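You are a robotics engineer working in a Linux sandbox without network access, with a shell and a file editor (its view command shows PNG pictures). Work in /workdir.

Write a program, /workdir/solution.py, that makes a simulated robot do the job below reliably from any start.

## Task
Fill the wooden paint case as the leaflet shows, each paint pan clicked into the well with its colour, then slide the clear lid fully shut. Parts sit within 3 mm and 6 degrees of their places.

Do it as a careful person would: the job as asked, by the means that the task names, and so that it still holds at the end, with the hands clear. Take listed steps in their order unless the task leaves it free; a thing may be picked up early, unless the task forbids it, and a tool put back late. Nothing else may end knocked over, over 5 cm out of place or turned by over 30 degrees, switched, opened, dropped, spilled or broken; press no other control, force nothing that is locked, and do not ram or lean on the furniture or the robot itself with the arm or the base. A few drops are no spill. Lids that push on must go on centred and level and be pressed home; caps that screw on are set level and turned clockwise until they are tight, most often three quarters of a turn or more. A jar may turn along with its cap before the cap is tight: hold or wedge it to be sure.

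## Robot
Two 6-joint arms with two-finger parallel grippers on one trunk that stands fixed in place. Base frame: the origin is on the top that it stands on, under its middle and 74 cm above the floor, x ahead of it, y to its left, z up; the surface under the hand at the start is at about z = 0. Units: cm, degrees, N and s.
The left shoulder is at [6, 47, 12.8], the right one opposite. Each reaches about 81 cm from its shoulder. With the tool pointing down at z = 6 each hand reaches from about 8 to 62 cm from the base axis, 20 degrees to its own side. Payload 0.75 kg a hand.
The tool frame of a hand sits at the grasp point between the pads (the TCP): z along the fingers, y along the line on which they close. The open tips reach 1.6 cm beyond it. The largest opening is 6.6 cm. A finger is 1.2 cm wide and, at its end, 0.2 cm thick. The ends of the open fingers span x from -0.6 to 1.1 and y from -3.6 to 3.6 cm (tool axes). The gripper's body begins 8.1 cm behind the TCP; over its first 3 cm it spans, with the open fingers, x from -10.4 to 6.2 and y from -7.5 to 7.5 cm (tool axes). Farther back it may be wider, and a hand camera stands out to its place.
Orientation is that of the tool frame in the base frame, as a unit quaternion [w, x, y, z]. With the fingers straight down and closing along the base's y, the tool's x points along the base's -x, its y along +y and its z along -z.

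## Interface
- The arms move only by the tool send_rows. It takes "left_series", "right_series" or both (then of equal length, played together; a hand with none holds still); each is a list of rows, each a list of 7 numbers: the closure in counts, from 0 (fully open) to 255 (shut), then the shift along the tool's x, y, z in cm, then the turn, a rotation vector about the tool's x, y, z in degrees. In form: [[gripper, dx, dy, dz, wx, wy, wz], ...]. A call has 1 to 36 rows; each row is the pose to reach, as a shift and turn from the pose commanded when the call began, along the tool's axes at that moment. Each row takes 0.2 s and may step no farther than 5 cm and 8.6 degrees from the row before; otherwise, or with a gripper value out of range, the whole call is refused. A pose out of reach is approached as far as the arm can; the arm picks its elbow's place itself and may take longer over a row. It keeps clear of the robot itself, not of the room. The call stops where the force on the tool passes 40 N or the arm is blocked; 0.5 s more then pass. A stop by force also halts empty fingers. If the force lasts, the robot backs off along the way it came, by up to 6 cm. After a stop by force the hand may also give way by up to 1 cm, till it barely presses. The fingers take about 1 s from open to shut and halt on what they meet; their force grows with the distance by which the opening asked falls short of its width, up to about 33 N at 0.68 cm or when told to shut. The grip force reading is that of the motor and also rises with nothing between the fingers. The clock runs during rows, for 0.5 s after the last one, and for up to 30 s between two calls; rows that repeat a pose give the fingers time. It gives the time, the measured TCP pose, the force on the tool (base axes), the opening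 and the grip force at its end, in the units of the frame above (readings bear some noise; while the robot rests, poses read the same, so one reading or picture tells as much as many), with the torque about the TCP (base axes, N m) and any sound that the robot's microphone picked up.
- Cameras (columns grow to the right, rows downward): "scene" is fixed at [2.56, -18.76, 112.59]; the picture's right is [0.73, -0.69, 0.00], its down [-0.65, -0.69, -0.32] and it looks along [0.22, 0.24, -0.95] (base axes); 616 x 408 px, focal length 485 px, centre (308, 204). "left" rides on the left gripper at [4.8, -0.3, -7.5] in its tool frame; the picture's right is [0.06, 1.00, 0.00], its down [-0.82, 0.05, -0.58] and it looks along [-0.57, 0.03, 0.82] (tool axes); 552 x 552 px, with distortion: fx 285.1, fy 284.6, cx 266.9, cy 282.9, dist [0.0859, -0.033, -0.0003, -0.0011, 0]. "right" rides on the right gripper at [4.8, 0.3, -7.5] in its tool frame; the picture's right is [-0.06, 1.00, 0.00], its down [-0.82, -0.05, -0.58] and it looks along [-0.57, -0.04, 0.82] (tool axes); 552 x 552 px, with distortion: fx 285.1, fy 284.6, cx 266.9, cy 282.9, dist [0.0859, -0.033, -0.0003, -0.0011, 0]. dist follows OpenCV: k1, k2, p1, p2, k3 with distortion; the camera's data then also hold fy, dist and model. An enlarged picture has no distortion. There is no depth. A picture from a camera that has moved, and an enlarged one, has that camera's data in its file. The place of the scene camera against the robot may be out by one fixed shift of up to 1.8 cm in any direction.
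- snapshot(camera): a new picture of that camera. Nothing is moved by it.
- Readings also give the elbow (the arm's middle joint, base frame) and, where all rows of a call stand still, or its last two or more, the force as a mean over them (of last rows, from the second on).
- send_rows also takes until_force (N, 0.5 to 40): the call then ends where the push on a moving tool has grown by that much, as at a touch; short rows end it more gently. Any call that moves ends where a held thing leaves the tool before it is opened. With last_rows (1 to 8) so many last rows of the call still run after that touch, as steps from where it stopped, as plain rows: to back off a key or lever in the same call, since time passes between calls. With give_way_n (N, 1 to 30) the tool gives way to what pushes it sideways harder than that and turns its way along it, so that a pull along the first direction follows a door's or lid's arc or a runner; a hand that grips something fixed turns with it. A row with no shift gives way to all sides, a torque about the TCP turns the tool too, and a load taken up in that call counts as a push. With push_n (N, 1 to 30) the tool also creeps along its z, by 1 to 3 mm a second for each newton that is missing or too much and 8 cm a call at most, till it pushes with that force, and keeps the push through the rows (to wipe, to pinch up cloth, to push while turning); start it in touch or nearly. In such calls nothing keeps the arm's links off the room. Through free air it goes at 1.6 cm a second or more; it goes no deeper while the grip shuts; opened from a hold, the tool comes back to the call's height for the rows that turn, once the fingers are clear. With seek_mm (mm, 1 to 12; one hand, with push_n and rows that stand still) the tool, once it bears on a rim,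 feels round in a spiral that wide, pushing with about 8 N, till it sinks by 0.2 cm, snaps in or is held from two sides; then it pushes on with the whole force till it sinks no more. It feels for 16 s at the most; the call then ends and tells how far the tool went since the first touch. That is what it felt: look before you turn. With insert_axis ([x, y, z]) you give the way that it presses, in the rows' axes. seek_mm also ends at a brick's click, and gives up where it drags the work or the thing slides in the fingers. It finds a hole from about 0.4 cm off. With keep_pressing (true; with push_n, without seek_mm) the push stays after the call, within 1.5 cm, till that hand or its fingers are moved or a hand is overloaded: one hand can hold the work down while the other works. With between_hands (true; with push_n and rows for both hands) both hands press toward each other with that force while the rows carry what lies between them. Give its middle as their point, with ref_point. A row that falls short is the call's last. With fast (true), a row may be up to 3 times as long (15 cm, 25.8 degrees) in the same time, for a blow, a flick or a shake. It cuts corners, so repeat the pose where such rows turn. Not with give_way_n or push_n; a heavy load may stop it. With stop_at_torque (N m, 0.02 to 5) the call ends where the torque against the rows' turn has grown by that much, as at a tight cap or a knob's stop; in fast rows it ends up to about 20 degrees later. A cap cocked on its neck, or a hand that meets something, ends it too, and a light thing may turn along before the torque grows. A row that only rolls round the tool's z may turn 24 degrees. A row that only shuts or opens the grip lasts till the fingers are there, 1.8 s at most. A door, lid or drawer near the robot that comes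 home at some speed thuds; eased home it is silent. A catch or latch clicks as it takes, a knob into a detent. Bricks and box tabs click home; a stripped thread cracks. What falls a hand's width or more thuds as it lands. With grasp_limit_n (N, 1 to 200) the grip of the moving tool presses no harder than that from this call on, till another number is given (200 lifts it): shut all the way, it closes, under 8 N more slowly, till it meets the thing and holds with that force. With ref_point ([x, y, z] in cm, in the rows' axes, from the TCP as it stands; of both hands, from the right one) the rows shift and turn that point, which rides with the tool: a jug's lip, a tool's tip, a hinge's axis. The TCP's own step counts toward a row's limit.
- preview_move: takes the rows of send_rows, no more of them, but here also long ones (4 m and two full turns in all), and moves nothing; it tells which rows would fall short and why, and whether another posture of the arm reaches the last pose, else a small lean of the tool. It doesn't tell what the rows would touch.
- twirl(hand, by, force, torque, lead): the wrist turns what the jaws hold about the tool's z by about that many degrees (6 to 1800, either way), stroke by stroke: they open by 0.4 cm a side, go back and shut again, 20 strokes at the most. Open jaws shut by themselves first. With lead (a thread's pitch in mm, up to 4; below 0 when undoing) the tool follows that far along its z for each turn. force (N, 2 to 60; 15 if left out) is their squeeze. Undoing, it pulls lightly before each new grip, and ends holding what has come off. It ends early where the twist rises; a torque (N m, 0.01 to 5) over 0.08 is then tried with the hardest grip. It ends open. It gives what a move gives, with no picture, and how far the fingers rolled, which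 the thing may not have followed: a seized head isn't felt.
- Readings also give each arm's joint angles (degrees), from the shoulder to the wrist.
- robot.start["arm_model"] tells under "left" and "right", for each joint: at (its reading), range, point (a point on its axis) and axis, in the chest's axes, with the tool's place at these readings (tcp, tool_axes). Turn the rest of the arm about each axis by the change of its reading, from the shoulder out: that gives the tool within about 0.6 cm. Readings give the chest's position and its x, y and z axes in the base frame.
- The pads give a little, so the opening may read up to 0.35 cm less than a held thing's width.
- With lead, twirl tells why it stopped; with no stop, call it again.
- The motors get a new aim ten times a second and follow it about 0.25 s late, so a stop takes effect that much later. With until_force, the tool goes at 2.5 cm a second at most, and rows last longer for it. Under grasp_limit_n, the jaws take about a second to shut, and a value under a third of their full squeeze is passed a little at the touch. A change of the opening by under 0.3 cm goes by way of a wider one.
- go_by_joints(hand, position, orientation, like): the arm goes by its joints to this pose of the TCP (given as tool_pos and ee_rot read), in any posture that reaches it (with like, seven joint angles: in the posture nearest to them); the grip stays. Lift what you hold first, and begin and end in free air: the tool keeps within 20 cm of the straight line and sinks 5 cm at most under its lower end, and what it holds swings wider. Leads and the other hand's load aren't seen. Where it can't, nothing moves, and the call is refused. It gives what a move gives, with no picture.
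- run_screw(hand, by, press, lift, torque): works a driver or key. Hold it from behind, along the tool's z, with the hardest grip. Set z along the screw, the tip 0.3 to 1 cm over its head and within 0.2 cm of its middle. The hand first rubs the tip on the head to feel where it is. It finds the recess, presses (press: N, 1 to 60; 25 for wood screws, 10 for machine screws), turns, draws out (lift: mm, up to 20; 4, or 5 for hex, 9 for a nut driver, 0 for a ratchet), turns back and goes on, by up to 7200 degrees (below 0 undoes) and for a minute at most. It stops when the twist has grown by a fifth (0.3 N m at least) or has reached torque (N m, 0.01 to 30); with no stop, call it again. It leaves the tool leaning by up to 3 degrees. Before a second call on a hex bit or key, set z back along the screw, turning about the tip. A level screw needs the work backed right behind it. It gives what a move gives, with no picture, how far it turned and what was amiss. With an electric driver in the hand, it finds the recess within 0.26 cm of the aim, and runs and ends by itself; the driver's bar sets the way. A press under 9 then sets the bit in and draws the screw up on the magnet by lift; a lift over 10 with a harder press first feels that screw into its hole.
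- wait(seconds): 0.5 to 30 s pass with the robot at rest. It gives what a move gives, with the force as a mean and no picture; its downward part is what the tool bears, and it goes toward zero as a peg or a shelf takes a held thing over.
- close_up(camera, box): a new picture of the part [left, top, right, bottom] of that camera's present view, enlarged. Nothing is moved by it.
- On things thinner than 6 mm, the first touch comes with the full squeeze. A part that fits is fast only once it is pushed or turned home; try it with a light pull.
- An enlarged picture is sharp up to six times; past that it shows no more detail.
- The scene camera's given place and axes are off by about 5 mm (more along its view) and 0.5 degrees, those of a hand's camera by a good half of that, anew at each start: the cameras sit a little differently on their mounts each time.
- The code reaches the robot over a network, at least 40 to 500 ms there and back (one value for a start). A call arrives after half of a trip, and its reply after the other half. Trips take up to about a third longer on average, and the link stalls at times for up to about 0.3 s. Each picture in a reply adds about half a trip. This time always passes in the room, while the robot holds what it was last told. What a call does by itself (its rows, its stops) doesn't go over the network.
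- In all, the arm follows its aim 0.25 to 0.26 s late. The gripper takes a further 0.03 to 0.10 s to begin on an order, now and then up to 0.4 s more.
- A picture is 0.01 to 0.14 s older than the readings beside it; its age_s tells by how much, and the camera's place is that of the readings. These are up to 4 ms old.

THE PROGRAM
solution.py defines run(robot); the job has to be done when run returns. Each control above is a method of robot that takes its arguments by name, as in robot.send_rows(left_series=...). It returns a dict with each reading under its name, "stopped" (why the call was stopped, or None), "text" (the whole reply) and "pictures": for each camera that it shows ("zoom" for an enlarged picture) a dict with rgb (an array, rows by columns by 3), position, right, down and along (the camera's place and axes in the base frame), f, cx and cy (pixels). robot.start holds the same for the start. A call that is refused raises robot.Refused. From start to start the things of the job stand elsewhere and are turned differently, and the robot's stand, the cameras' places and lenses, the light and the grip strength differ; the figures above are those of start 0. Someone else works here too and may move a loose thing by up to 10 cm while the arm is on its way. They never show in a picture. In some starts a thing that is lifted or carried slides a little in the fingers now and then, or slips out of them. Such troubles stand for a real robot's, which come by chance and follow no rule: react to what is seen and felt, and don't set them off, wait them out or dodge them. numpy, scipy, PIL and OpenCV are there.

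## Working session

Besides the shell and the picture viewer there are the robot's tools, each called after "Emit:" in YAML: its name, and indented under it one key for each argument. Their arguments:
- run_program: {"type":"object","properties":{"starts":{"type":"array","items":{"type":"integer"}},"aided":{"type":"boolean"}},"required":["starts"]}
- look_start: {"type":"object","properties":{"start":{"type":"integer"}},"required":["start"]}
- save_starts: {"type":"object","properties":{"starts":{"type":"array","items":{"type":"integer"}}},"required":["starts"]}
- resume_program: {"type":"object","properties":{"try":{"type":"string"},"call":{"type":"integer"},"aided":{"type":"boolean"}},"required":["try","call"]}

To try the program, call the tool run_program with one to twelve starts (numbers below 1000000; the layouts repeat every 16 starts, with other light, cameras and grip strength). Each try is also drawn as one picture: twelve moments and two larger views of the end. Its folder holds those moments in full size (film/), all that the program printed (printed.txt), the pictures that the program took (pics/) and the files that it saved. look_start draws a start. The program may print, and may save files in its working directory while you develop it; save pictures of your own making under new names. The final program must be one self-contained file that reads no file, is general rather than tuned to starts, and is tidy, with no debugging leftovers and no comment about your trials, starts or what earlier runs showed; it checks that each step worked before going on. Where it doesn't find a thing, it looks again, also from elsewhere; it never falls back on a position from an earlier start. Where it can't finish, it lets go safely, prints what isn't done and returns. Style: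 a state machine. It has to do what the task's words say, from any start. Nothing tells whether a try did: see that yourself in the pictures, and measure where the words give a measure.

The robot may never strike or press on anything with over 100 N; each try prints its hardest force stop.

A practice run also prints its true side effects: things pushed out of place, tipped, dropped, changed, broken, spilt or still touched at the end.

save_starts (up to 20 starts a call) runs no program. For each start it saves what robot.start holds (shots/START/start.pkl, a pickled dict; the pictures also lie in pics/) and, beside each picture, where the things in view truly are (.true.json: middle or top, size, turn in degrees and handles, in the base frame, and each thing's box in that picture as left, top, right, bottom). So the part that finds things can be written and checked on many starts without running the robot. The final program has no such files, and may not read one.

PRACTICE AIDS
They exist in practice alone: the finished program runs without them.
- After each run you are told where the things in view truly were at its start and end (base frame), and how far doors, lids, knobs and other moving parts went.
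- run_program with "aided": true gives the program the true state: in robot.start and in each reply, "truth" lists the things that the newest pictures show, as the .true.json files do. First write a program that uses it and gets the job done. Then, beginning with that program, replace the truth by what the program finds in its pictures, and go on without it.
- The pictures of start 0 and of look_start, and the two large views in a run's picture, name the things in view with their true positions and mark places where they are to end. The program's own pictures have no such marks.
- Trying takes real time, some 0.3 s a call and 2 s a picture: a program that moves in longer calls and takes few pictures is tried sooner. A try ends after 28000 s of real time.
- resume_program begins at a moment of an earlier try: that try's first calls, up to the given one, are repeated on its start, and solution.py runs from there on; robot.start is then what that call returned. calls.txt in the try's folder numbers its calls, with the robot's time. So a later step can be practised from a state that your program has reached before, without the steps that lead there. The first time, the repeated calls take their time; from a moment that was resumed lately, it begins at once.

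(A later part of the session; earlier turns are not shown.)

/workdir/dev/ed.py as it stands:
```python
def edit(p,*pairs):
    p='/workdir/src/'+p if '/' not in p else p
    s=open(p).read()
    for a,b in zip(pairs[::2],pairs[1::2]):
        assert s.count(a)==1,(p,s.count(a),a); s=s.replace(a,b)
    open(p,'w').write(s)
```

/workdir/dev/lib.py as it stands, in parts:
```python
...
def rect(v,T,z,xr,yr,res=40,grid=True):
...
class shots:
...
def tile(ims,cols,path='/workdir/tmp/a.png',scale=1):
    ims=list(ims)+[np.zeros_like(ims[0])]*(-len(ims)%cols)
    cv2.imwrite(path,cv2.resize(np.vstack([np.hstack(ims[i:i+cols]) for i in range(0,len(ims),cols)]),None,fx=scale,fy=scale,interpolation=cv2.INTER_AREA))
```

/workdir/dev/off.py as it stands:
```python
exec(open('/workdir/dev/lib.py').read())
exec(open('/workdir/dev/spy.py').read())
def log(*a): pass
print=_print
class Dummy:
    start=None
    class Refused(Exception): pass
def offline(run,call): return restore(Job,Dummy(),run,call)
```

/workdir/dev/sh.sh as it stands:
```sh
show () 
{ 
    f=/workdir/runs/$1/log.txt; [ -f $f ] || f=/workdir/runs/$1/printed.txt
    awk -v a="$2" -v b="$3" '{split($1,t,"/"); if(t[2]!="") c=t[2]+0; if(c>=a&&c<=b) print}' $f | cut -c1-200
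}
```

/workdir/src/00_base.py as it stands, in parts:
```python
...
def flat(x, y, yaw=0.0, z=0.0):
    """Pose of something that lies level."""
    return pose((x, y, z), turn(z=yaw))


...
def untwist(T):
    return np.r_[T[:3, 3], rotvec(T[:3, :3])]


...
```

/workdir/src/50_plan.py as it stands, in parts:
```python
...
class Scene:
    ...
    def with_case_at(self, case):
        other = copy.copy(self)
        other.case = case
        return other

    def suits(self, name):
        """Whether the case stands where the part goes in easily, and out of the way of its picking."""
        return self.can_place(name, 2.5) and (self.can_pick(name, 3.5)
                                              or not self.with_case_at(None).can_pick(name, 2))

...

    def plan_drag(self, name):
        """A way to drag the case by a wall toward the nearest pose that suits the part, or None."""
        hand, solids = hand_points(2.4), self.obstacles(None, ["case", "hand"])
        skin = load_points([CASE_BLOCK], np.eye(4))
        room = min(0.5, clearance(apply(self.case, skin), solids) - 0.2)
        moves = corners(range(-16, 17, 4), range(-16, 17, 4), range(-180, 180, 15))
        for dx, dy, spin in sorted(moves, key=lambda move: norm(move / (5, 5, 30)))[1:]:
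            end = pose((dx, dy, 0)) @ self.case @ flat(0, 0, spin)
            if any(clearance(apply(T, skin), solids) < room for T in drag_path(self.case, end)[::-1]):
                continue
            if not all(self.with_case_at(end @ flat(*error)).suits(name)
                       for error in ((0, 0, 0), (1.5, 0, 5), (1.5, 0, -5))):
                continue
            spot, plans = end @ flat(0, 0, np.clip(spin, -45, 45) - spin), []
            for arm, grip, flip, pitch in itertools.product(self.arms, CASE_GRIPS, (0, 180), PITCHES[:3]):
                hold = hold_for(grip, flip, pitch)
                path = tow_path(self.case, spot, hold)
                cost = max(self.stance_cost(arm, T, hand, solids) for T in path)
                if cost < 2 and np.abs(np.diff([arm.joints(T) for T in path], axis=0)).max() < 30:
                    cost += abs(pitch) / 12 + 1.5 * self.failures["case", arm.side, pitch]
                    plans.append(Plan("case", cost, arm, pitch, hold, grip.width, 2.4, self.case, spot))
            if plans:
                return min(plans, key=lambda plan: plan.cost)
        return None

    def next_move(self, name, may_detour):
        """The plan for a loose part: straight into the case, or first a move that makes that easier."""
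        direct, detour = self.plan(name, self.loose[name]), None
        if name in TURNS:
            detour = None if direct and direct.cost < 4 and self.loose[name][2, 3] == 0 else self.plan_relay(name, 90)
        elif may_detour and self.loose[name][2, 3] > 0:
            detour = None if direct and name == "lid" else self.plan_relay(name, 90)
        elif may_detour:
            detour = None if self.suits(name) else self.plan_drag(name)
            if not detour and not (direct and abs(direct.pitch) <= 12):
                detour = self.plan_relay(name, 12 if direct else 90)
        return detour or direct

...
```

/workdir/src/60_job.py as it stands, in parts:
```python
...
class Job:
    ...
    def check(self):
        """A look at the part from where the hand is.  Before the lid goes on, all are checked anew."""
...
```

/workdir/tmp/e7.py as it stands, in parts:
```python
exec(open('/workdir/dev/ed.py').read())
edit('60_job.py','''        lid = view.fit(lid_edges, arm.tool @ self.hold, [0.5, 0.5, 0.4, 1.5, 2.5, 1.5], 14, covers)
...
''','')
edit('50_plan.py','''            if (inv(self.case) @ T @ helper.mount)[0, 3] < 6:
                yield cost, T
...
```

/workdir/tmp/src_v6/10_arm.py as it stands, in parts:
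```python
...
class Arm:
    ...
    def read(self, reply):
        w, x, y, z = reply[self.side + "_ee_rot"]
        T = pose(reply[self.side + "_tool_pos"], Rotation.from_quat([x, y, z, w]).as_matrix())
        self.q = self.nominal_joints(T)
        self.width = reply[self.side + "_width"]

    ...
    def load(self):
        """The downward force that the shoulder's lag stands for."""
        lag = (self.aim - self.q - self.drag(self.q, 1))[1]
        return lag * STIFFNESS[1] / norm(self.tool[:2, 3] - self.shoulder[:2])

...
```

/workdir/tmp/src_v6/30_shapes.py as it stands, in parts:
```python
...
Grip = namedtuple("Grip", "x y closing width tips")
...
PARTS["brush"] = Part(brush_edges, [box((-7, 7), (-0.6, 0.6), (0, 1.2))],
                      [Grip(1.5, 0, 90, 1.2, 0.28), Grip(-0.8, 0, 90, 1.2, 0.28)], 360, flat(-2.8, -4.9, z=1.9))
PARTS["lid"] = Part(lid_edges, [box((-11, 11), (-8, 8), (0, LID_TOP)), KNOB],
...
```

```bash
cd /workdir; source dev/sh.sh; for s in 45 49; do echo == $s; show 028_start$s 386 575 | grep "truth brush\|plan \|grasped\|Trouble\|>>\| part " | cut -c1-128 | head -42; done; cat > tmp/t9.py <<'E'
exec(open('/workdir/dev/off.py').read())
run='028_start49'; C=pickle.load(open(f'/workdir/runs/{run}/check.pkl','rb')); S=shots(run); ims=[]
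for c in (339,):
  for k in [k for k in S if 335<k<=351 or 386<k<392]:
    job,_=offline(run,max(c for c in C if c<=k)); v=S[k]; ims.append(rect(v,job.scene.case,2.2,(-11,6),(-8,-2),36))
tile(ims,2)
E
python3 tmp/t9.py
```

```text
== 45
518/391    truth brush [ 0.61 -0.17  2.6 ] yaw 0.0 tilt 0 [1.9, 3.2] case [28.8, 9.8, 2.2] -35.0 0
518/391 plan brush left 3.78 [25.1   6.05  3.91] pitch 12 width 1.2 2.2 spot [ 24.  -4.   0.   0.   0. -45.]
522/393 part [ 0.08  0.09 -0.36 -2.24 -2.39  0.21] 1.0 92
529/400 grasped [ 0.17 -0.04  0.23  0.4   0.06  0.16] 1.98
Trouble: the fingers did not close on the brush.
536/407    truth brush [ 0.56 -0.09  2.6 ] yaw 0.0 tilt 0 [1.9, 3.2] case [28.8, 9.7, 2.2] -35.0 0
536/407 plan brush right 3.84 [25.31  5.91  3.78] pitch 0 width 1.2 2.2 spot [20. -4.  0.  0.  0.  0.]
547/410 part [-0.01  0.17 -0.25 -0.96 -2.19 -0.09] 1.0 69
558/423 grasped [ 0.09  0.05  0.12 -0.17  0.04 -0.11] 1.99
Trouble: the fingers did not close on the brush.
568/430    truth brush [ 0.56 -0.09  2.6 ] yaw 0.0 tilt 0 [1.9, 3.2] case [28.8, 9.7, 2.2] -35.0 0
568/430 plan brush left 3.3 [25.54  5.89  3.75] pitch -12 width 1.2 2.2 spot [ 20.   0.   0.   0.   0. -45.]
579/433 part [-0.01 -0.1  -0.4  -5.07 -5.   -0.11] 1.0 85
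586/440 grasped [ 0.18  0.01  0.23  0.23 -0.09  0.38] 1.97
Trouble: the fingers did not close on the brush.
594/447    truth brush [ 0.64 -0.03  2.6 ] yaw 0.0 tilt 0 [1.9, 3.2] case [28.8, 9.7, 2.2] -35.0 0
594/447 plan brush left 4.19 [25.28  5.91  4.02] pitch 0 width 1.2 2.2 spot [ 20.  -4.   0.   0.   0. -45.]
598/449 part [ 0.08  0.03 -0.65 -3.21 -2.77  0.64] 0.96 113
Trouble: the fingers do not get down round the brush.
608/457 plan brush right 4.41 [25.15  6.    4.17] pitch 12 width 1.2 2.2 spot [ 28.  -8.   0.   0.   0. 180.]
620/461 part [-0.08  0.11 -0.46 -2.59  2.32  0.59] 0.96 109
627/468 grasped [ 0.06  0.1   0.24  0.33 -0.13  0.35] 1.96
Trouble: the fingers did not close on the brush.
636/475    truth brush [ 0.61 -0.17  2.6 ] yaw 0.0 tilt 0 [1.9, 3.2] case [28.8, 9.7, 2.2] -35.0 0
636/475 plan brush right 4.98 [25.67  5.58  4.23] pitch -12 width 1.2 2.2 spot False
640/477 part [-0.2   0.21 -0.24 -1.07  1.79 -2.25] 0.66 83
646/482 grasped [-0.03 -0.   -0.01 -0.42 -0.   -0.36] 1.08
647/483    >> ['stopped in row 4 (right hand): the held thing left the tool; the commanded pose is now the measured one']
Trouble: the brush was not lifted.
658/490    truth brush [ 0.64 -0.03  2.5 ] yaw 0.0 tilt 0 [1.9, 3.2] case [28.7, 9.6, 2.2] -35.0 0
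658/490 plan brush left 4.89 [25.59  5.66  4.06] pitch -12 width 1.2 2.2 spot False
666/493 part [-0.15  0.05 -0.26 -5.75  1.99 -0.94] 0.69 80
672/498 grasped [-0.01  0.08 -0.05  0.31  0.03  0.06] 1.09
683/512    truth brush [ 0.14 -0.02  2.5 ] yaw 1.0 tilt 0 [2.0, 3.1] case [28.7, 9.6, 2.2] -35.0 0
687/514 plan case left 1.1 [24.41  2.63  4.37] pitch -12 width 1.0 2.4 spot [ 28.5    9.65   0.     0.     0.   -79.68]
696/521 grasped [-0.05  0.03 -0.11  0.25  0.35  0.08] 0.99
716/531 plan lid right 1.77 [ 20.28 -26.69   2.22] pitch -12 width 1.6 3.6 spot False
726/535 part [-0.1  -0.03 -0.05 -0.14 -0.13 -0.21] 0.97 202
732/540 grasped [ 0.01 -0.03 -0.13 -0.75  0.3   0.21] 1.53
== 49
632/388    truth brush [ 0.86 -0.06  2.6 ] yaw 0.0 tilt 0 [1.9, 3.2] case [30.2, -3.9, 2.2] -29.0 0
632/388 plan brush right 2.95 [27.62 -7.65  3.85] pitch 0 width 1.2 2.2 spot [ 16.   8.   0.  -0.  -0. -90.]
638/390 part [ 0.1   0.1  -0.24 -0.69  7.15  1.45] 0.8 49
646/396 grasped [-0.02  0.07  0.28 -0.38  0.02 -0.24] 1.97
Trouble: the fingers did not close on the brush.
658/403    truth brush [ 0.86 -0.06  2.6 ] yaw 0.0 tilt 0 [1.9, 3.2] case [30.2, -3.8, 2.2] -29.0 0
658/403 plan brush right 4.11 [27.96 -7.91  4.41] pitch 12 width 1.2 2.2 spot [ 16.   8.   0.  -0.  -0. -90.]
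664/405 part [-0.2   0.18 -0.65 -2.61  1.29 -0.79] 0.92 80
678/416 grasped [ 0.02  0.09  0.12 -0.59  0.26  0.26] 1.99
Trouble: the fingers did not close on the brush.
690/423    truth brush [0.81 0.03 2.6 ] yaw 0.0 tilt 0 [1.9, 3.2] case [30.2, -3.9, 2.2] -29.0 0
690/423 plan brush right 4.21 [27.64 -7.61  3.75] pitch 0 width 1.2 2.2 spot [ 16.   8.   0.  -0.  -0. -90.]
696/425 part [-0.14  0.11 -0.34 -0.58  2.92 -1.08] 0.88 43
705/431 grasped [ 0.01  0.05  0.35 -0.3   0.04 -0.24] 1.99
Trouble: the fingers did not close on the brush.
716/438    truth brush [ 0.86 -0.06  2.6 ] yaw 0.0 tilt 0 [1.9, 3.2] case [30.2, -3.8, 2.2] -29.0 0
716/438 plan brush left 4.27 [27.88 -7.6   4.14] pitch 12 width 1.2 2.2 spot [ 32.  12.   0.   0.   0. -45.]
728/441 part [ 0.09 -0.11 -0.31 -3.83 -1.38 -2.42] 1.0 90
739/450 grasped [ 0.06 -0.03  0.18 -0.03 -0.25  0.18] 1.97
Trouble: the fingers did not close on the brush.
755/458    truth brush [0.81 0.03 2.6 ] yaw 0.0 tilt 0 [1.9, 3.2] case [30.2, -3.9, 2.2] -29.0 0
755/458 plan brush left 4.45 [27.46 -7.36  3.57] pitch -12 width 1.2 2.2 spot [ 36.  12.   0.   0.   0. 135.]
770/462 part [-0.09 -0.19 -0.07  0.54  4.16 -1.83] 0.94 33
Trouble: the fingers do not get down round the brush.
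784/472 plan brush right 5.08 [28.1  -7.69  3.72] pitch 24 width 1.2 2.2 spot [ 16.   8.   0.  -0.  -0. -90.]
802/477 part [-0.12 -0.1  -0.11  0.42  2.64 -2.32] 0.88 29
Trouble: the fingers do not get down round the brush.
813/484 plan brush right 4.91 [28.23 -7.76  3.57] pitch -12 width 1.2 2.2 spot False
821/487 part [ 0.11 -0.05 -0.05  0.54 -3.08 -1.66] 1.0 61
834/498 grasped [ 0.05  0.11  0.14 -0.57  0.46 -0.22] 1.98
Trouble: the fingers did not close on the brush.
845/505    truth brush [0.81 0.03 2.6 ] yaw 0.0 tilt 0 [1.9, 3.2] case [30.2, -3.9, 2.2] -29.0 0
845/505 plan brush right 5.76 [27.68 -7.49  3.53] pitch 0 width 1.2 2.2 spot False
850/507 part [-0.14 -0.02 -0.01 -0.44  1.83 -1.38] 0.85 23
861/515 grasped [ 0.03  0.09  0.23 -0.82  0.3  -0.08] 1.98
Trouble: the fingers did not close on the brush.
```

View /workdir/tmp/a.png

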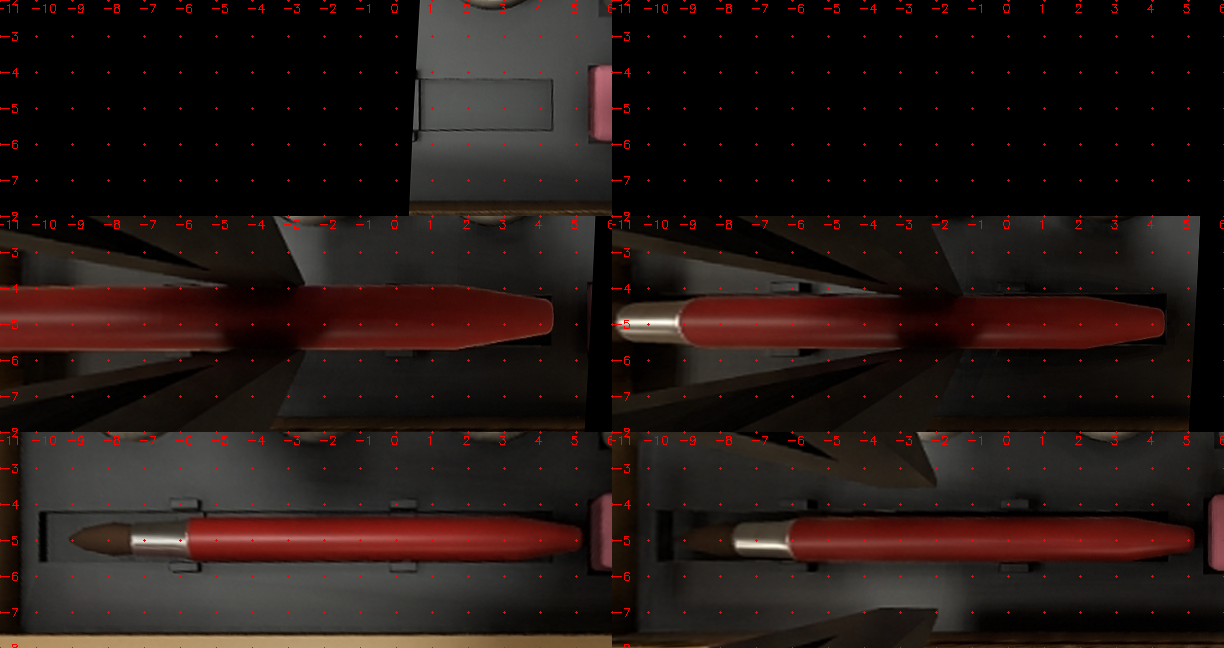

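```bash
cd /workdir; cat > tmp/e8.py <<'E'
exec(open('/workdir/dev/ed.py').read())
edit('30_shapes.py','[Grip(1.5, 0, 90, 1.2, 0.28), Grip(-0.8, 0, 90, 1.2, 0.28)]','[Grip(0, 0, 90, 1.2, 0.28), Grip(1.4, 0, 90, 1.2, 0.28)]')
edit('50_plan.py','''    def plan_drag(self, name):
        """A way to drag the case by a wall toward the nearest pose that suits the part, or None."""
''','''    def plan_drag(self, names):
        """A way to drag the case by a wall toward the nearest pose that suits the parts, if there is need."""
        if all(self.suits(name) for name in names):
            return None
''','''            if not all(self.with_case_at(end @ flat(*error)).suits(name)
                       for error in ((0, 0, 0), (1.5, 0, 5), (1.5, 0, -5))):
''','''            if not all(self.with_case_at(end @ flat(*error)).suits(name)
                       for error in ((0, 0, 0), (1.5, 0, 5), (1.5, 0, -5)) for name in names):
''','''            detour = None if self.suits(name) else self.plan_drag(name)
''','''            if name == "brush" and "lid" in self.loose:  # the brush would slide in a case that is dragged later
                detour = self.plan_drag(["lid", name])
            detour = detour or self.plan_drag([name])
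''')
E
python3 tmp/e8.py; cat > tmp/t10.py <<'E'
exec(open('/workdir/dev/off.py').read())
import os
for d in sorted(glob.glob('/workdir/runs/02[028]_*')+glob.glob('/workdir/runs/018_*')):
    run=os.path.basename(d)
    if not os.path.exists(d+'/check.pkl'): continue
    C=pickle.load(open(d+'/check.pkl','rb'))
    for c in [c for c in C if C[c]['state']=='approach' and C[c]['job']['name']=='brush'][:1]:
        job,_=offline(run,c); t=time.time()
        p=job.scene.next_move('brush',True)
        if not p or p.spot is not None or p.cost>1.5 or time.time()-t>2: print(run,c,untwist(job.scene.case)[[0,1,5]].round(),p and (p.thing,p.arm.side,float(round(p.cost,2)),p.pitch,p.spot is not None and untwist(p.spot)[[0,1,5]].round()),round(time.time()-t,1))
E
python3 tmp/t10.py; source dev/sh.sh; show 028_start50 284 311 | grep -v "line \|lower\|STATE \|locate\| case (" | cut -c1-150
```

```text
018_start12 295 [ 34.   4. -90.] ('case', 'left', 0.08, 0, array([ 34.,   4., -75.])) 0.6
018_start13 329 [31. 11. -5.] ('case', 'left', 0.19, 0, array([ 27.,  -1., -50.])) 1.4
018_start14 723 [ 38.  -6. -73.] ('case', 'right', 0.16, 0, array([ 38.,  -6., -88.])) 0.2
018_start6 283 [ 38.   5. -99.] ('brush', 'right', 0.54, 0, array([24.,  0., 90.])) 0.2
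018_start8 322 [ 34.   3. -78.] ('brush', 'left', 2.11, -12, False) 0.1
020_start20 414 [ 34.   4. -90.] ('brush', 'right', 2.65, 12, False) 0.1
020_start21 314 [ 34.   5. -98.] ('brush', 'left', 3.61, 0, False) 0.2
020_start22 296 [ 38.   5. -99.] ('brush', 'right', 0.54, 0, array([24.,  0., 90.])) 0.2
020_start23 300 [ 25.   4. -90.] ('brush', 'left', 3.24, 12, False) 0.2
020_start30 340 [ 38.  -5. -74.] ('case', 'right', 0.16, 0, array([ 38.,  -5., -89.])) 0.2
022_start36 613 [ 34.   4. -90.] ('brush', 'right', 1.66, 12, False) 0.1
022_start37 354 [ 34.   4. -90.] ('brush', 'left', 2.96, 0, False) 0.2
022_start38 393 [ 38.   5. -99.] ('brush', 'right', 0.54, 0, array([24.,  0., 90.])) 0.2
022_start39 496 [ 25.   4. -90.] ('brush', 'left', 1.91, 0, False) 0.1
028_start44 297 [ 34.   4. -90.] ('case', 'left', 0.09, 0, array([ 34.,   4., -75.])) 0.6
028_start45 336 [31. 11. -4.] ('case', 'left', 0.19, 0, array([ 27.,   3., -49.])) 1.1
028_start46 363 [ 38.  -6. -75.] ('case', 'right', 0.16, 0, array([ 38.,  -6., -90.])) 0.2
028_start52 308 [ 34.   4. -90.] ('brush', 'right', 1.61, 12, False) 0.1
028_start53 298 [ 34.   4. -90.] ('brush', 'left', 3.11, 0, False) 0.1
399/284    truth palette [-0.    0.04  2.5 ] yaw 0.0 tilt 0 [1.7, 3.2] case [34.2, 9.1, 2.2] 95.0 0
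399/284 seated palette [-0.02 -0.06 -0.   -0.    0.05 -0.19] 0.97 174 rise 0.01
399/284 plan eraser right 0.54 [  7.61 -11.63   2.3 ] pitch 0 width 2.0 4.0 spot [20.  0.  0.  0.  0.  0.]
411/288 part [0. 0. 0. 0. 0. 0.] 0.0 0
Trouble: the eraser is no longer where it was seen.
420/294 case None
432/299 case None
432/299 found eraser [ -1.02  -7.05   0.     0.     0.   173.05]
432/299    truth eraser [-20.52  41.98   0.8 ] yaw 80.0 tilt 0 [0.0, 1.5] case [34.2, 9.1, 2.2] 95.0 0
432/299 plan eraser right 5.41 [-1.1  -7.69  2.37] pitch -24 width 4.2 6.2 spot [ 20.  -4.   0.   0.   0. 135.]
440/301 part [ 0.09 -0.08 -0.08  0.   -0.    2.1 ] 0.97 58
447/306 grasped [ 0.01  0.06  0.   -0.29  0.17 -0.35] 4.08
Trouble: there is no clear way for the right hand.
Trouble: there is no clear way for the right hand.
```

```bash
cd /workdir && wc -l src/* && cat src/50_plan.py
```

```text
   158 src/00_base.py
   333 src/10_arm.py
   284 src/20_view.py
   171 src/30_shapes.py
   197 src/40_find.py
   331 src/50_plan.py
   619 src/60_job.py
  2093 total


# ---------------------------------------------------------------------------------------------
# Planning
# ---------------------------------------------------------------------------------------------

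PAD = np.array([0.2, 0.0, 1.15])
HOVER = 5.0
CLEAR_SIGHT = np.array([-0.2, 0.0, 0.98])  # the middle of what a hand camera sees past the fingers

PITCHES = (0, 12, -12, 24, -24, 35, -35)
TURNING = ((0, -38), (180, 52))  # flip and pitch from which the hand clears the table after a quarter turn

# Ways from one pose to another, the shortest first: the least height, the greatest distance from
# the shoulder, and steps aside after the start and before the goal.
WAYS = [(height, radius, pose(), pose()) for height, radius in
        sorted(itertools.product((0, 8, 10, 13, 18, 24, 30), (99, 50, 43, 36, 28)),
               key=lambda way: way[0] + 0.4 * (55 - min(way[1], 55)))]
WAYS += [(height, radius, *steps) for height, radius in ((8, 99), (13, 50), (24, 43)) for step in ring(10, 0, 8)
         for steps in ((pose(step), pose()), (pose(), pose(step)))]

# thing: what is put down in the end.  hold: pose in the tool frame of what is taken.  source: where
# that lies.  spot: where it is to be put on the table, or None if it goes into the case.
Plan = namedtuple("Plan", "thing cost arm pitch hold width opening source spot")


def hold_for(grip, flip, pitch):
    """Pose of a part in the tool frame when it is held by the given grip."""
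    lean = math.radians(pitch)
    height = grip.tips + 0.7 * abs(math.sin(lean)) + (FINGERTIP - PAD[2]) * math.cos(lean)
    return inv(tool_down((grip.x, grip.y, height), grip.closing - 90 + flip, pitch) @ pose(-PAD))


def spins_of(name):
    """The turns after which a part looks the same."""
    return [flat(0, 0, spin) for spin in range(0, 360, SHAPES[name].period)]


def load_points(solids, hold):
    """Points on the edges of a held part, in the tool frame."""
    points = []
    for solid in solids:
        low, high = solid.points.min(axis=0), solid.points.max(axis=0)
        axes = [np.linspace(a, b, 2 + int((b - a) / 2.5)) for a, b in zip(low, high)]
        points.append(corners(*axes))
    return apply(hold, np.concatenate(points))


def cheapest(options):
    """What the option with the least cost offers, or None."""
    return min(options, key=lambda option: option[0], default=(None, None))[1]


def clearance(points, solids):
    return min(solid.distance(points).min() for solid in solids)


def drag_path(start, end):
    """Poses of the case on its way across the table: it is shifted first and then turned."""
    shift, spin = end[:3, 3] - start[:3, 3], wrap(yaw_of(end) - yaw_of(start))
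    shifts = [pose(shift * share) @ start for share in np.linspace(0, 1, 2 + int(norm(shift) / 2))]
    return shifts + [shifts[-1] @ flat(0, 0, a) for a in np.linspace(0, spin, 2 + int(abs(spin) / 6))[1:]]


def tow_path(start, end, hold):
    """Tool poses for dragging the case.  The wall twists between the pads, so the hand turns ahead of it."""
    path = []
    for case in drag_path(start, end):
        T = case @ inv(hold)
        T[:3, :3] = turn(z=np.clip(0.6 * wrap(yaw_of(case) - yaw_of(start)), -12, 12)) @ T[:3, :3]
        path.append(T)
    return path


class Scene:
    """What is known of the table, and the planning of moves in it."""

    def __init__(self, arms):
        self.arms = arms
        self.case = None
        self.fixtures = MAST + [solid.at(flat(*arm.shoulder[:2])) for arm in arms for solid in ARM_BASE]
        self.loose = {}
        self.filled = set()
        self.failures = Counter()  # of parts, by arm and pitch

    def covers(self):
        return self.fixtures + [CASE_BLOCK.at(self.case)]

    def obstacles(self, arm, without=()):
        solids = [solid.grown(1.0) for solid in self.fixtures]
        if "hand" not in without:
            solids += self.other(arm).solids(self.other(arm).q)
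        places = dict(self.loose)
        if self.case is not None and "case" not in without:
            solids += [solid.at(self.case) for solid in CASE_WALLS]
            places.update({name: self.case @ PARTS[name].seat for name in self.filled})
        return solids + [solid.at(T) for name, T in places.items() if name not in without
                         for solid in SHAPES[name].solids]

    def stance_cost(self, arm, T, hand, solids, least=0.12, rises=(0, 1.5, HOVER)):
        """How awkward it is to come down on the tool pose T; infinite if it cannot be done."""
        path = [arm.joints(raised(T, rise)) for rise in rises]
        if any(q is None for q in path) or np.abs(path[0] - path[-1]).max() > 60:
            return math.inf
        room = min(clearance(arm.skin(q, hand), solids) for q in path)
        if room < least:
            return math.inf
        elbow, roll, bend = path[-1][2], abs(path[0][5]), min(q[4] for q in path)
        return (4 * max(0, 0.9 - room) + max(0, 55 - elbow) / 12 + max(0, 35 - bend) / 8
                + roll / 300 + max(0, roll - 152) / 4)

    def best_stance(self, arm, hold, places, width, solids):
        hand, back = hand_points(width), inv(hold)
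        return min(((self.stance_cost(arm, T @ back, hand, solids), T) for T in places),
                   key=lambda option: option[0])

    def run_in_cost(self, arm, hold):
        """How awkward it is to slide the lid in."""
        hand, solids = hand_points(2.5), self.obstacles(arm, ["case", "lid", "hand"])
        points = load_points(PARTS["lid"].solids, self.case @ LID_ENTRY @ flat(1.5, 0))
        if clearance(points, solids) < 0:
            return math.inf
        cost = max(self.stance_cost(arm, self.case @ LID_ENTRY @ flat(-depth, 0) @ inv(hold), hand, solids,
                                    rises=(0, 2.2)) for depth in (-1.5, 7.5, 22.5))
        return cost if cost < math.inf and any(self.watchpoints(arm, hold)) else math.inf

    def placing_cost(self, name, arm, hold, width, spot=None):
        """How awkward it is to put a part, held like this, on a spot or into the case."""
        if name == "lid" and spot is None:
            return self.run_in_cost(arm, hold)
        end = self.case @ PARTS[name].seat if spot is None else spot
        return self.best_stance(arm, hold, [end @ spin for spin in spins_of(name)],
                                width + 0.5, self.obstacles(arm, [name, "hand"]))[0]

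    def picking(self, name, arm, hold, width, source):
        """How awkward it is to pick a part up like this, with the opening and its turn that suit best."""
        places, solids = [source @ spin for spin in spins_of(name)], self.obstacles(arm, [name, "hand"])
        options = []
        for slack, extra in ((2.0, 0), (1.0, 1)):
            cost, place = self.best_stance(arm, hold, places, width + slack, solids)
            options.append((cost + extra, width + slack, place))
            if cost < 1:
                break
        return min(options, key=lambda option: option[0])

    def ways_to_hold(self, name):
        """Each arm, pitch, hold and width for a part, with what that choice costs."""
        grips, flips = SHAPES[name].grips, (0, 180) if SHAPES[name].period == 360 else (0,)
        for grip, pitch, arm, flip in itertools.product(grips, PITCHES, self.arms, flips):
            cost = abs(pitch) / 12 + 0.1 * (pitch < 0) + 1.5 * grips.index(grip)
            cost += 1.5 * self.failures[name, arm.side, pitch]
            yield cost, arm, pitch, hold_for(grip, flip, pitch), grip.width

    def can_place(self, name, most):
        return any(self.placing_cost(name, arm, hold, width) + abs(pitch) / 12 < most
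                   for _, arm, pitch, hold, width in self.ways_to_hold(name) if abs(pitch) / 12 < most)

    def can_pick(self, name, most):
        return any(self.picking(name, arm, hold, width, self.loose[name])[0] + abs(pitch) / 12 < most
                   for _, arm, pitch, hold, width in self.ways_to_hold(name) if abs(pitch) / 12 < most)

    def with_case_at(self, case):
        other = copy.copy(self)
        other.case = case
        return other

    def suits(self, name):
        """Whether the case stands where the part goes in easily, and out of the way of its picking."""
        return self.can_place(name, 2.5) and (self.can_pick(name, 3.5)
                                              or not self.with_case_at(None).can_pick(name, 2))

    def plan(self, name, source, spot=None):
        """The best way for one arm to take a part from source to a spot or into the case, or None."""
        if name in TURNS and spot is None:
            return self.plan_turn(name, source)
        best, least = None, math.inf
        for cost, arm, pitch, hold, width in self.ways_to_hold(name):
            cost += self.placing_cost(name, arm, hold, width, spot) if cost < least else 0
            if cost < least:
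                picking, opening, start = self.picking(name, arm, hold, width, source)
                if cost + picking < least:
                    least = cost + picking
                    best = Plan(name, least, arm, pitch, hold, width, opening, start, spot)
        return best

    def plan_turn(self, name, source):
        """The best way to give a fallen part a quarter turn where it lies on the table, or None."""
        (after, frame), grip, plans = TURNS[name], SHAPES[name].grips[0], []
        opening, solids = min(grip.width + 2, WIDEST), self.obstacles(None, [name, "hand"])
        hand = hand_points(opening)
        for arm, (flip, pitch), spin in itertools.product(self.arms, TURNING, spins_of(name)):
            hold, start = hold_for(grip, flip, pitch), source @ spin
            spot = start @ pose(R=turn(y=-90) @ frame[:3, :3])
            ends = start @ inv(hold), spot @ inv(hold @ frame)
            cost = sum(self.stance_cost(arm, T, hand, solids, least=1.0) for T in ends)
            if cost < math.inf:
                cost += 0.5 * (pitch > 0) + 1.5 * self.failures[after, arm.side, pitch]
                plans.append(Plan(after, cost, arm, pitch, hold, grip.width, opening, start, spot))
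        return min(plans, key=lambda plan: plan.cost, default=None)

    def free_spots(self, name, near):
        """Level poses at which a part would lie clear of everything else, the nearest first."""
        part, solids = SHAPES[name], self.obstacles(None, [name, "hand"]) + [CASE_BLOCK.at(self.case)]
        points = load_points(part.solids, np.eye(4))
        spots = [flat(x, y, yaw) for x in range(16, 50, 4) for y in range(-40, 41, 4)
                 for yaw in range(0, part.period, 45)]
        for spot in sorted(spots, key=lambda spot: apart(spot, near)):
            if clearance(apply(spot, points), solids) > 2.5:
                yield spot

    def plan_relay(self, name, steepest):
        """A way to take a part to a free spot from which it goes into the case at a small pitch, or None."""
        options = []
        near, most = (self.loose[name], 600) if name in TURNS else (flat(28, 0), 120)
        for spot in itertools.islice(self.free_spots(name, near), most):
            second = self.plan(name, spot)
            first = second and abs(second.pitch) <= steepest and self.plan(name, self.loose[name], spot)
            if first:
                options.append((first.cost + second.cost, first))
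                if options[-1][0] < 2.5 or len(options) > 10:
                    break
        return cheapest(options)

    def plan_drag(self, names):
        """A way to drag the case by a wall toward the nearest pose that suits the parts, if there is need."""
        if all(self.suits(name) for name in names):
            return None
        hand, solids = hand_points(2.4), self.obstacles(None, ["case", "hand"])
        skin = load_points([CASE_BLOCK], np.eye(4))
        room = min(0.5, clearance(apply(self.case, skin), solids) - 0.2)
        moves = corners(range(-16, 17, 4), range(-16, 17, 4), range(-180, 180, 15))
        for dx, dy, spin in sorted(moves, key=lambda move: norm(move / (5, 5, 30)))[1:]:
            end = pose((dx, dy, 0)) @ self.case @ flat(0, 0, spin)
            if any(clearance(apply(T, skin), solids) < room for T in drag_path(self.case, end)[::-1]):
                continue
            if not all(self.with_case_at(end @ flat(*error)).suits(name)
                       for error in ((0, 0, 0), (1.5, 0, 5), (1.5, 0, -5)) for name in names):
                continue
            spot, plans = end @ flat(0, 0, np.clip(spin, -45, 45) - spin), []
            for arm, grip, flip, pitch in itertools.product(self.arms, CASE_GRIPS, (0, 180), PITCHES[:3]):
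                hold = hold_for(grip, flip, pitch)
                path = tow_path(self.case, spot, hold)
                cost = max(self.stance_cost(arm, T, hand, solids) for T in path)
                if cost < 2 and np.abs(np.diff([arm.joints(T) for T in path], axis=0)).max() < 30:
                    cost += abs(pitch) / 12 + 1.5 * self.failures["case", arm.side, pitch]
                    plans.append(Plan("case", cost, arm, pitch, hold, grip.width, 2.4, self.case, spot))
            if plans:
                return min(plans, key=lambda plan: plan.cost)
        return None

    def next_move(self, name, may_detour):
        """The plan for a loose part: straight into the case, or first a move that makes that easier."""
        direct, detour = self.plan(name, self.loose[name]), None
        if name in TURNS:
            detour = None if direct and direct.cost < 4 and self.loose[name][2, 3] == 0 else self.plan_relay(name, 90)
        elif may_detour and self.loose[name][2, 3] > 0:
            detour = None if direct and name == "lid" else self.plan_relay(name, 90)
        elif may_detour:
            if name == "brush" and "lid" in self.loose:  # the brush would slide in a case that is dragged later
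                detour = self.plan_drag(["lid", name])
            detour = detour or self.plan_drag([name])
            if not detour and not (direct and abs(direct.pitch) <= 12):
                detour = self.plan_relay(name, 12 if direct else 90)
        return detour or direct

    def other(self, arm):
        return next(other for other in self.arms if other is not arm)

    def viewpoints(self, arm, points, beside, keep_off=()):
        """Tool poses, with their costs, from which the hand camera looks at the points past the solids beside it."""
        middle, hand = points.mean(axis=0), hand_points(WIDEST)
        solids = [*self.obstacles(arm, ["hand", "lid"]), *beside, *keep_off]
        for distance, pitch, roll in itertools.product((19, 23, 28), range(-12, 61, 12), range(-135, 136, 45)):
            T = tool_down(middle, arm.heading(middle), pitch) @ flat(0, 0, roll)
            T = T @ pose(-arm.mount[:3, 3] - distance * CLEAR_SIGHT)
            cost = self.stance_cost(arm, T, hand, solids, least=2.0, rises=(0,))
            if cost < math.inf:
                seen = arm.last_view.from_joints(arm.joints(T)).sees(points, self.fixtures + beside).mean()
                if seen > 0.4:
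                    yield 10 * (1 - seen) + cost + distance / 8 + abs(pitch) / 40, T

    def watchpoints(self, arm, hold):
        """Viewpoints of the other hand for the lid's way in: slanting, to show its height, but not grazing."""
        helper, mouth = self.other(arm), apply(self.case, corners((4, 9, 14, 19), (-8, 0, 8), (GROOVE_FLOOR,)))
        before, inside = (arm.solids(arm.joints(self.case @ LID_ENTRY @ flat(-depth, 0, z=rise) @ inv(hold)))
                          for depth, rise in ((-1.5, 2.2), (7.5, 0)))
        for cost, T in self.viewpoints(helper, mouth, before, [solid.grown(2.0) for solid in inside]):
            x, y, z = (inv(self.case @ LID_ENTRY) @ T @ helper.mount)[:3, 3]
            if x < LID_NOSE[0] - 5:
                yield cost + max(0, 40 - math.degrees(math.atan2(z, math.hypot(x, y)))) / 8, T

    def route(self, arm, goal, hand, solids, hold=None):
        """A clear joint path to the goal: up, in and aside if need be, across, and down again."""
        start, end = arm.tool, arm.joints(goal)
        if end is None:
            raise Trouble(f"the {arm.side} hand cannot reach where it has to go")
        upright = hold is not None and tilt_of(start @ hold) < 30

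        def via(T, height, radius):
            out = T[:2, 3] - arm.shoulder[:2]
            return pose((*(out * min(0, radius / norm(out) - 1)), max(0, height - T[2, 3]))) @ T

        def across(A, B):
            first, last = arm.joints(A), arm.joints(B)
            if first is None or last is None:
                return None
            path = []
            for share in np.linspace(0, 1, 2 + int(np.abs(last - first).max() / 3))[1:]:
                q = first + share * (last - first)
                T = arm.forward(q)
                T[2, 3] = A[2, 3] + share * (B[2, 3] - A[2, 3])
                if upright and 0 < share < 1:
                    up = (T @ hold)[:3, 2]
                    T[:3, :3] = turn(*np.degrees(np.cross(up, UP))) @ T[:3, :3]
                mended = arm.joints(T)
                path.append(mended if mended is not None and np.abs(mended - q).max() < 30 else q)
            return path

        def clear(path, margin):
            return all(clearance(arm.skin(q, hand), solids) > margin for q in path)

        near = [clearance(arm.skin(q, hand), solids) - 0.15 for q in (arm.q, end)]
        for margin in (1.5, np.clip(min(near), 0.2, 1.0)):
            for height, radius, first, last in WAYS:
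                A, B = via(start, height, radius), via(goal, height, radius)
                legs = [arm.line(start, A), arm.line(A, first @ A), across(first @ A, last @ B),
                        arm.line(last @ B, B), arm.line(B, goal)]
                bounds = (near[0], near[0], margin, near[1], near[1])
                if all(legs) and all(clear(leg, min(margin, bound)) for leg, bound in zip(legs, bounds)):
                    return sum(legs, [])
        raise Trouble(f"there is no clear way for the {arm.side} hand")
```

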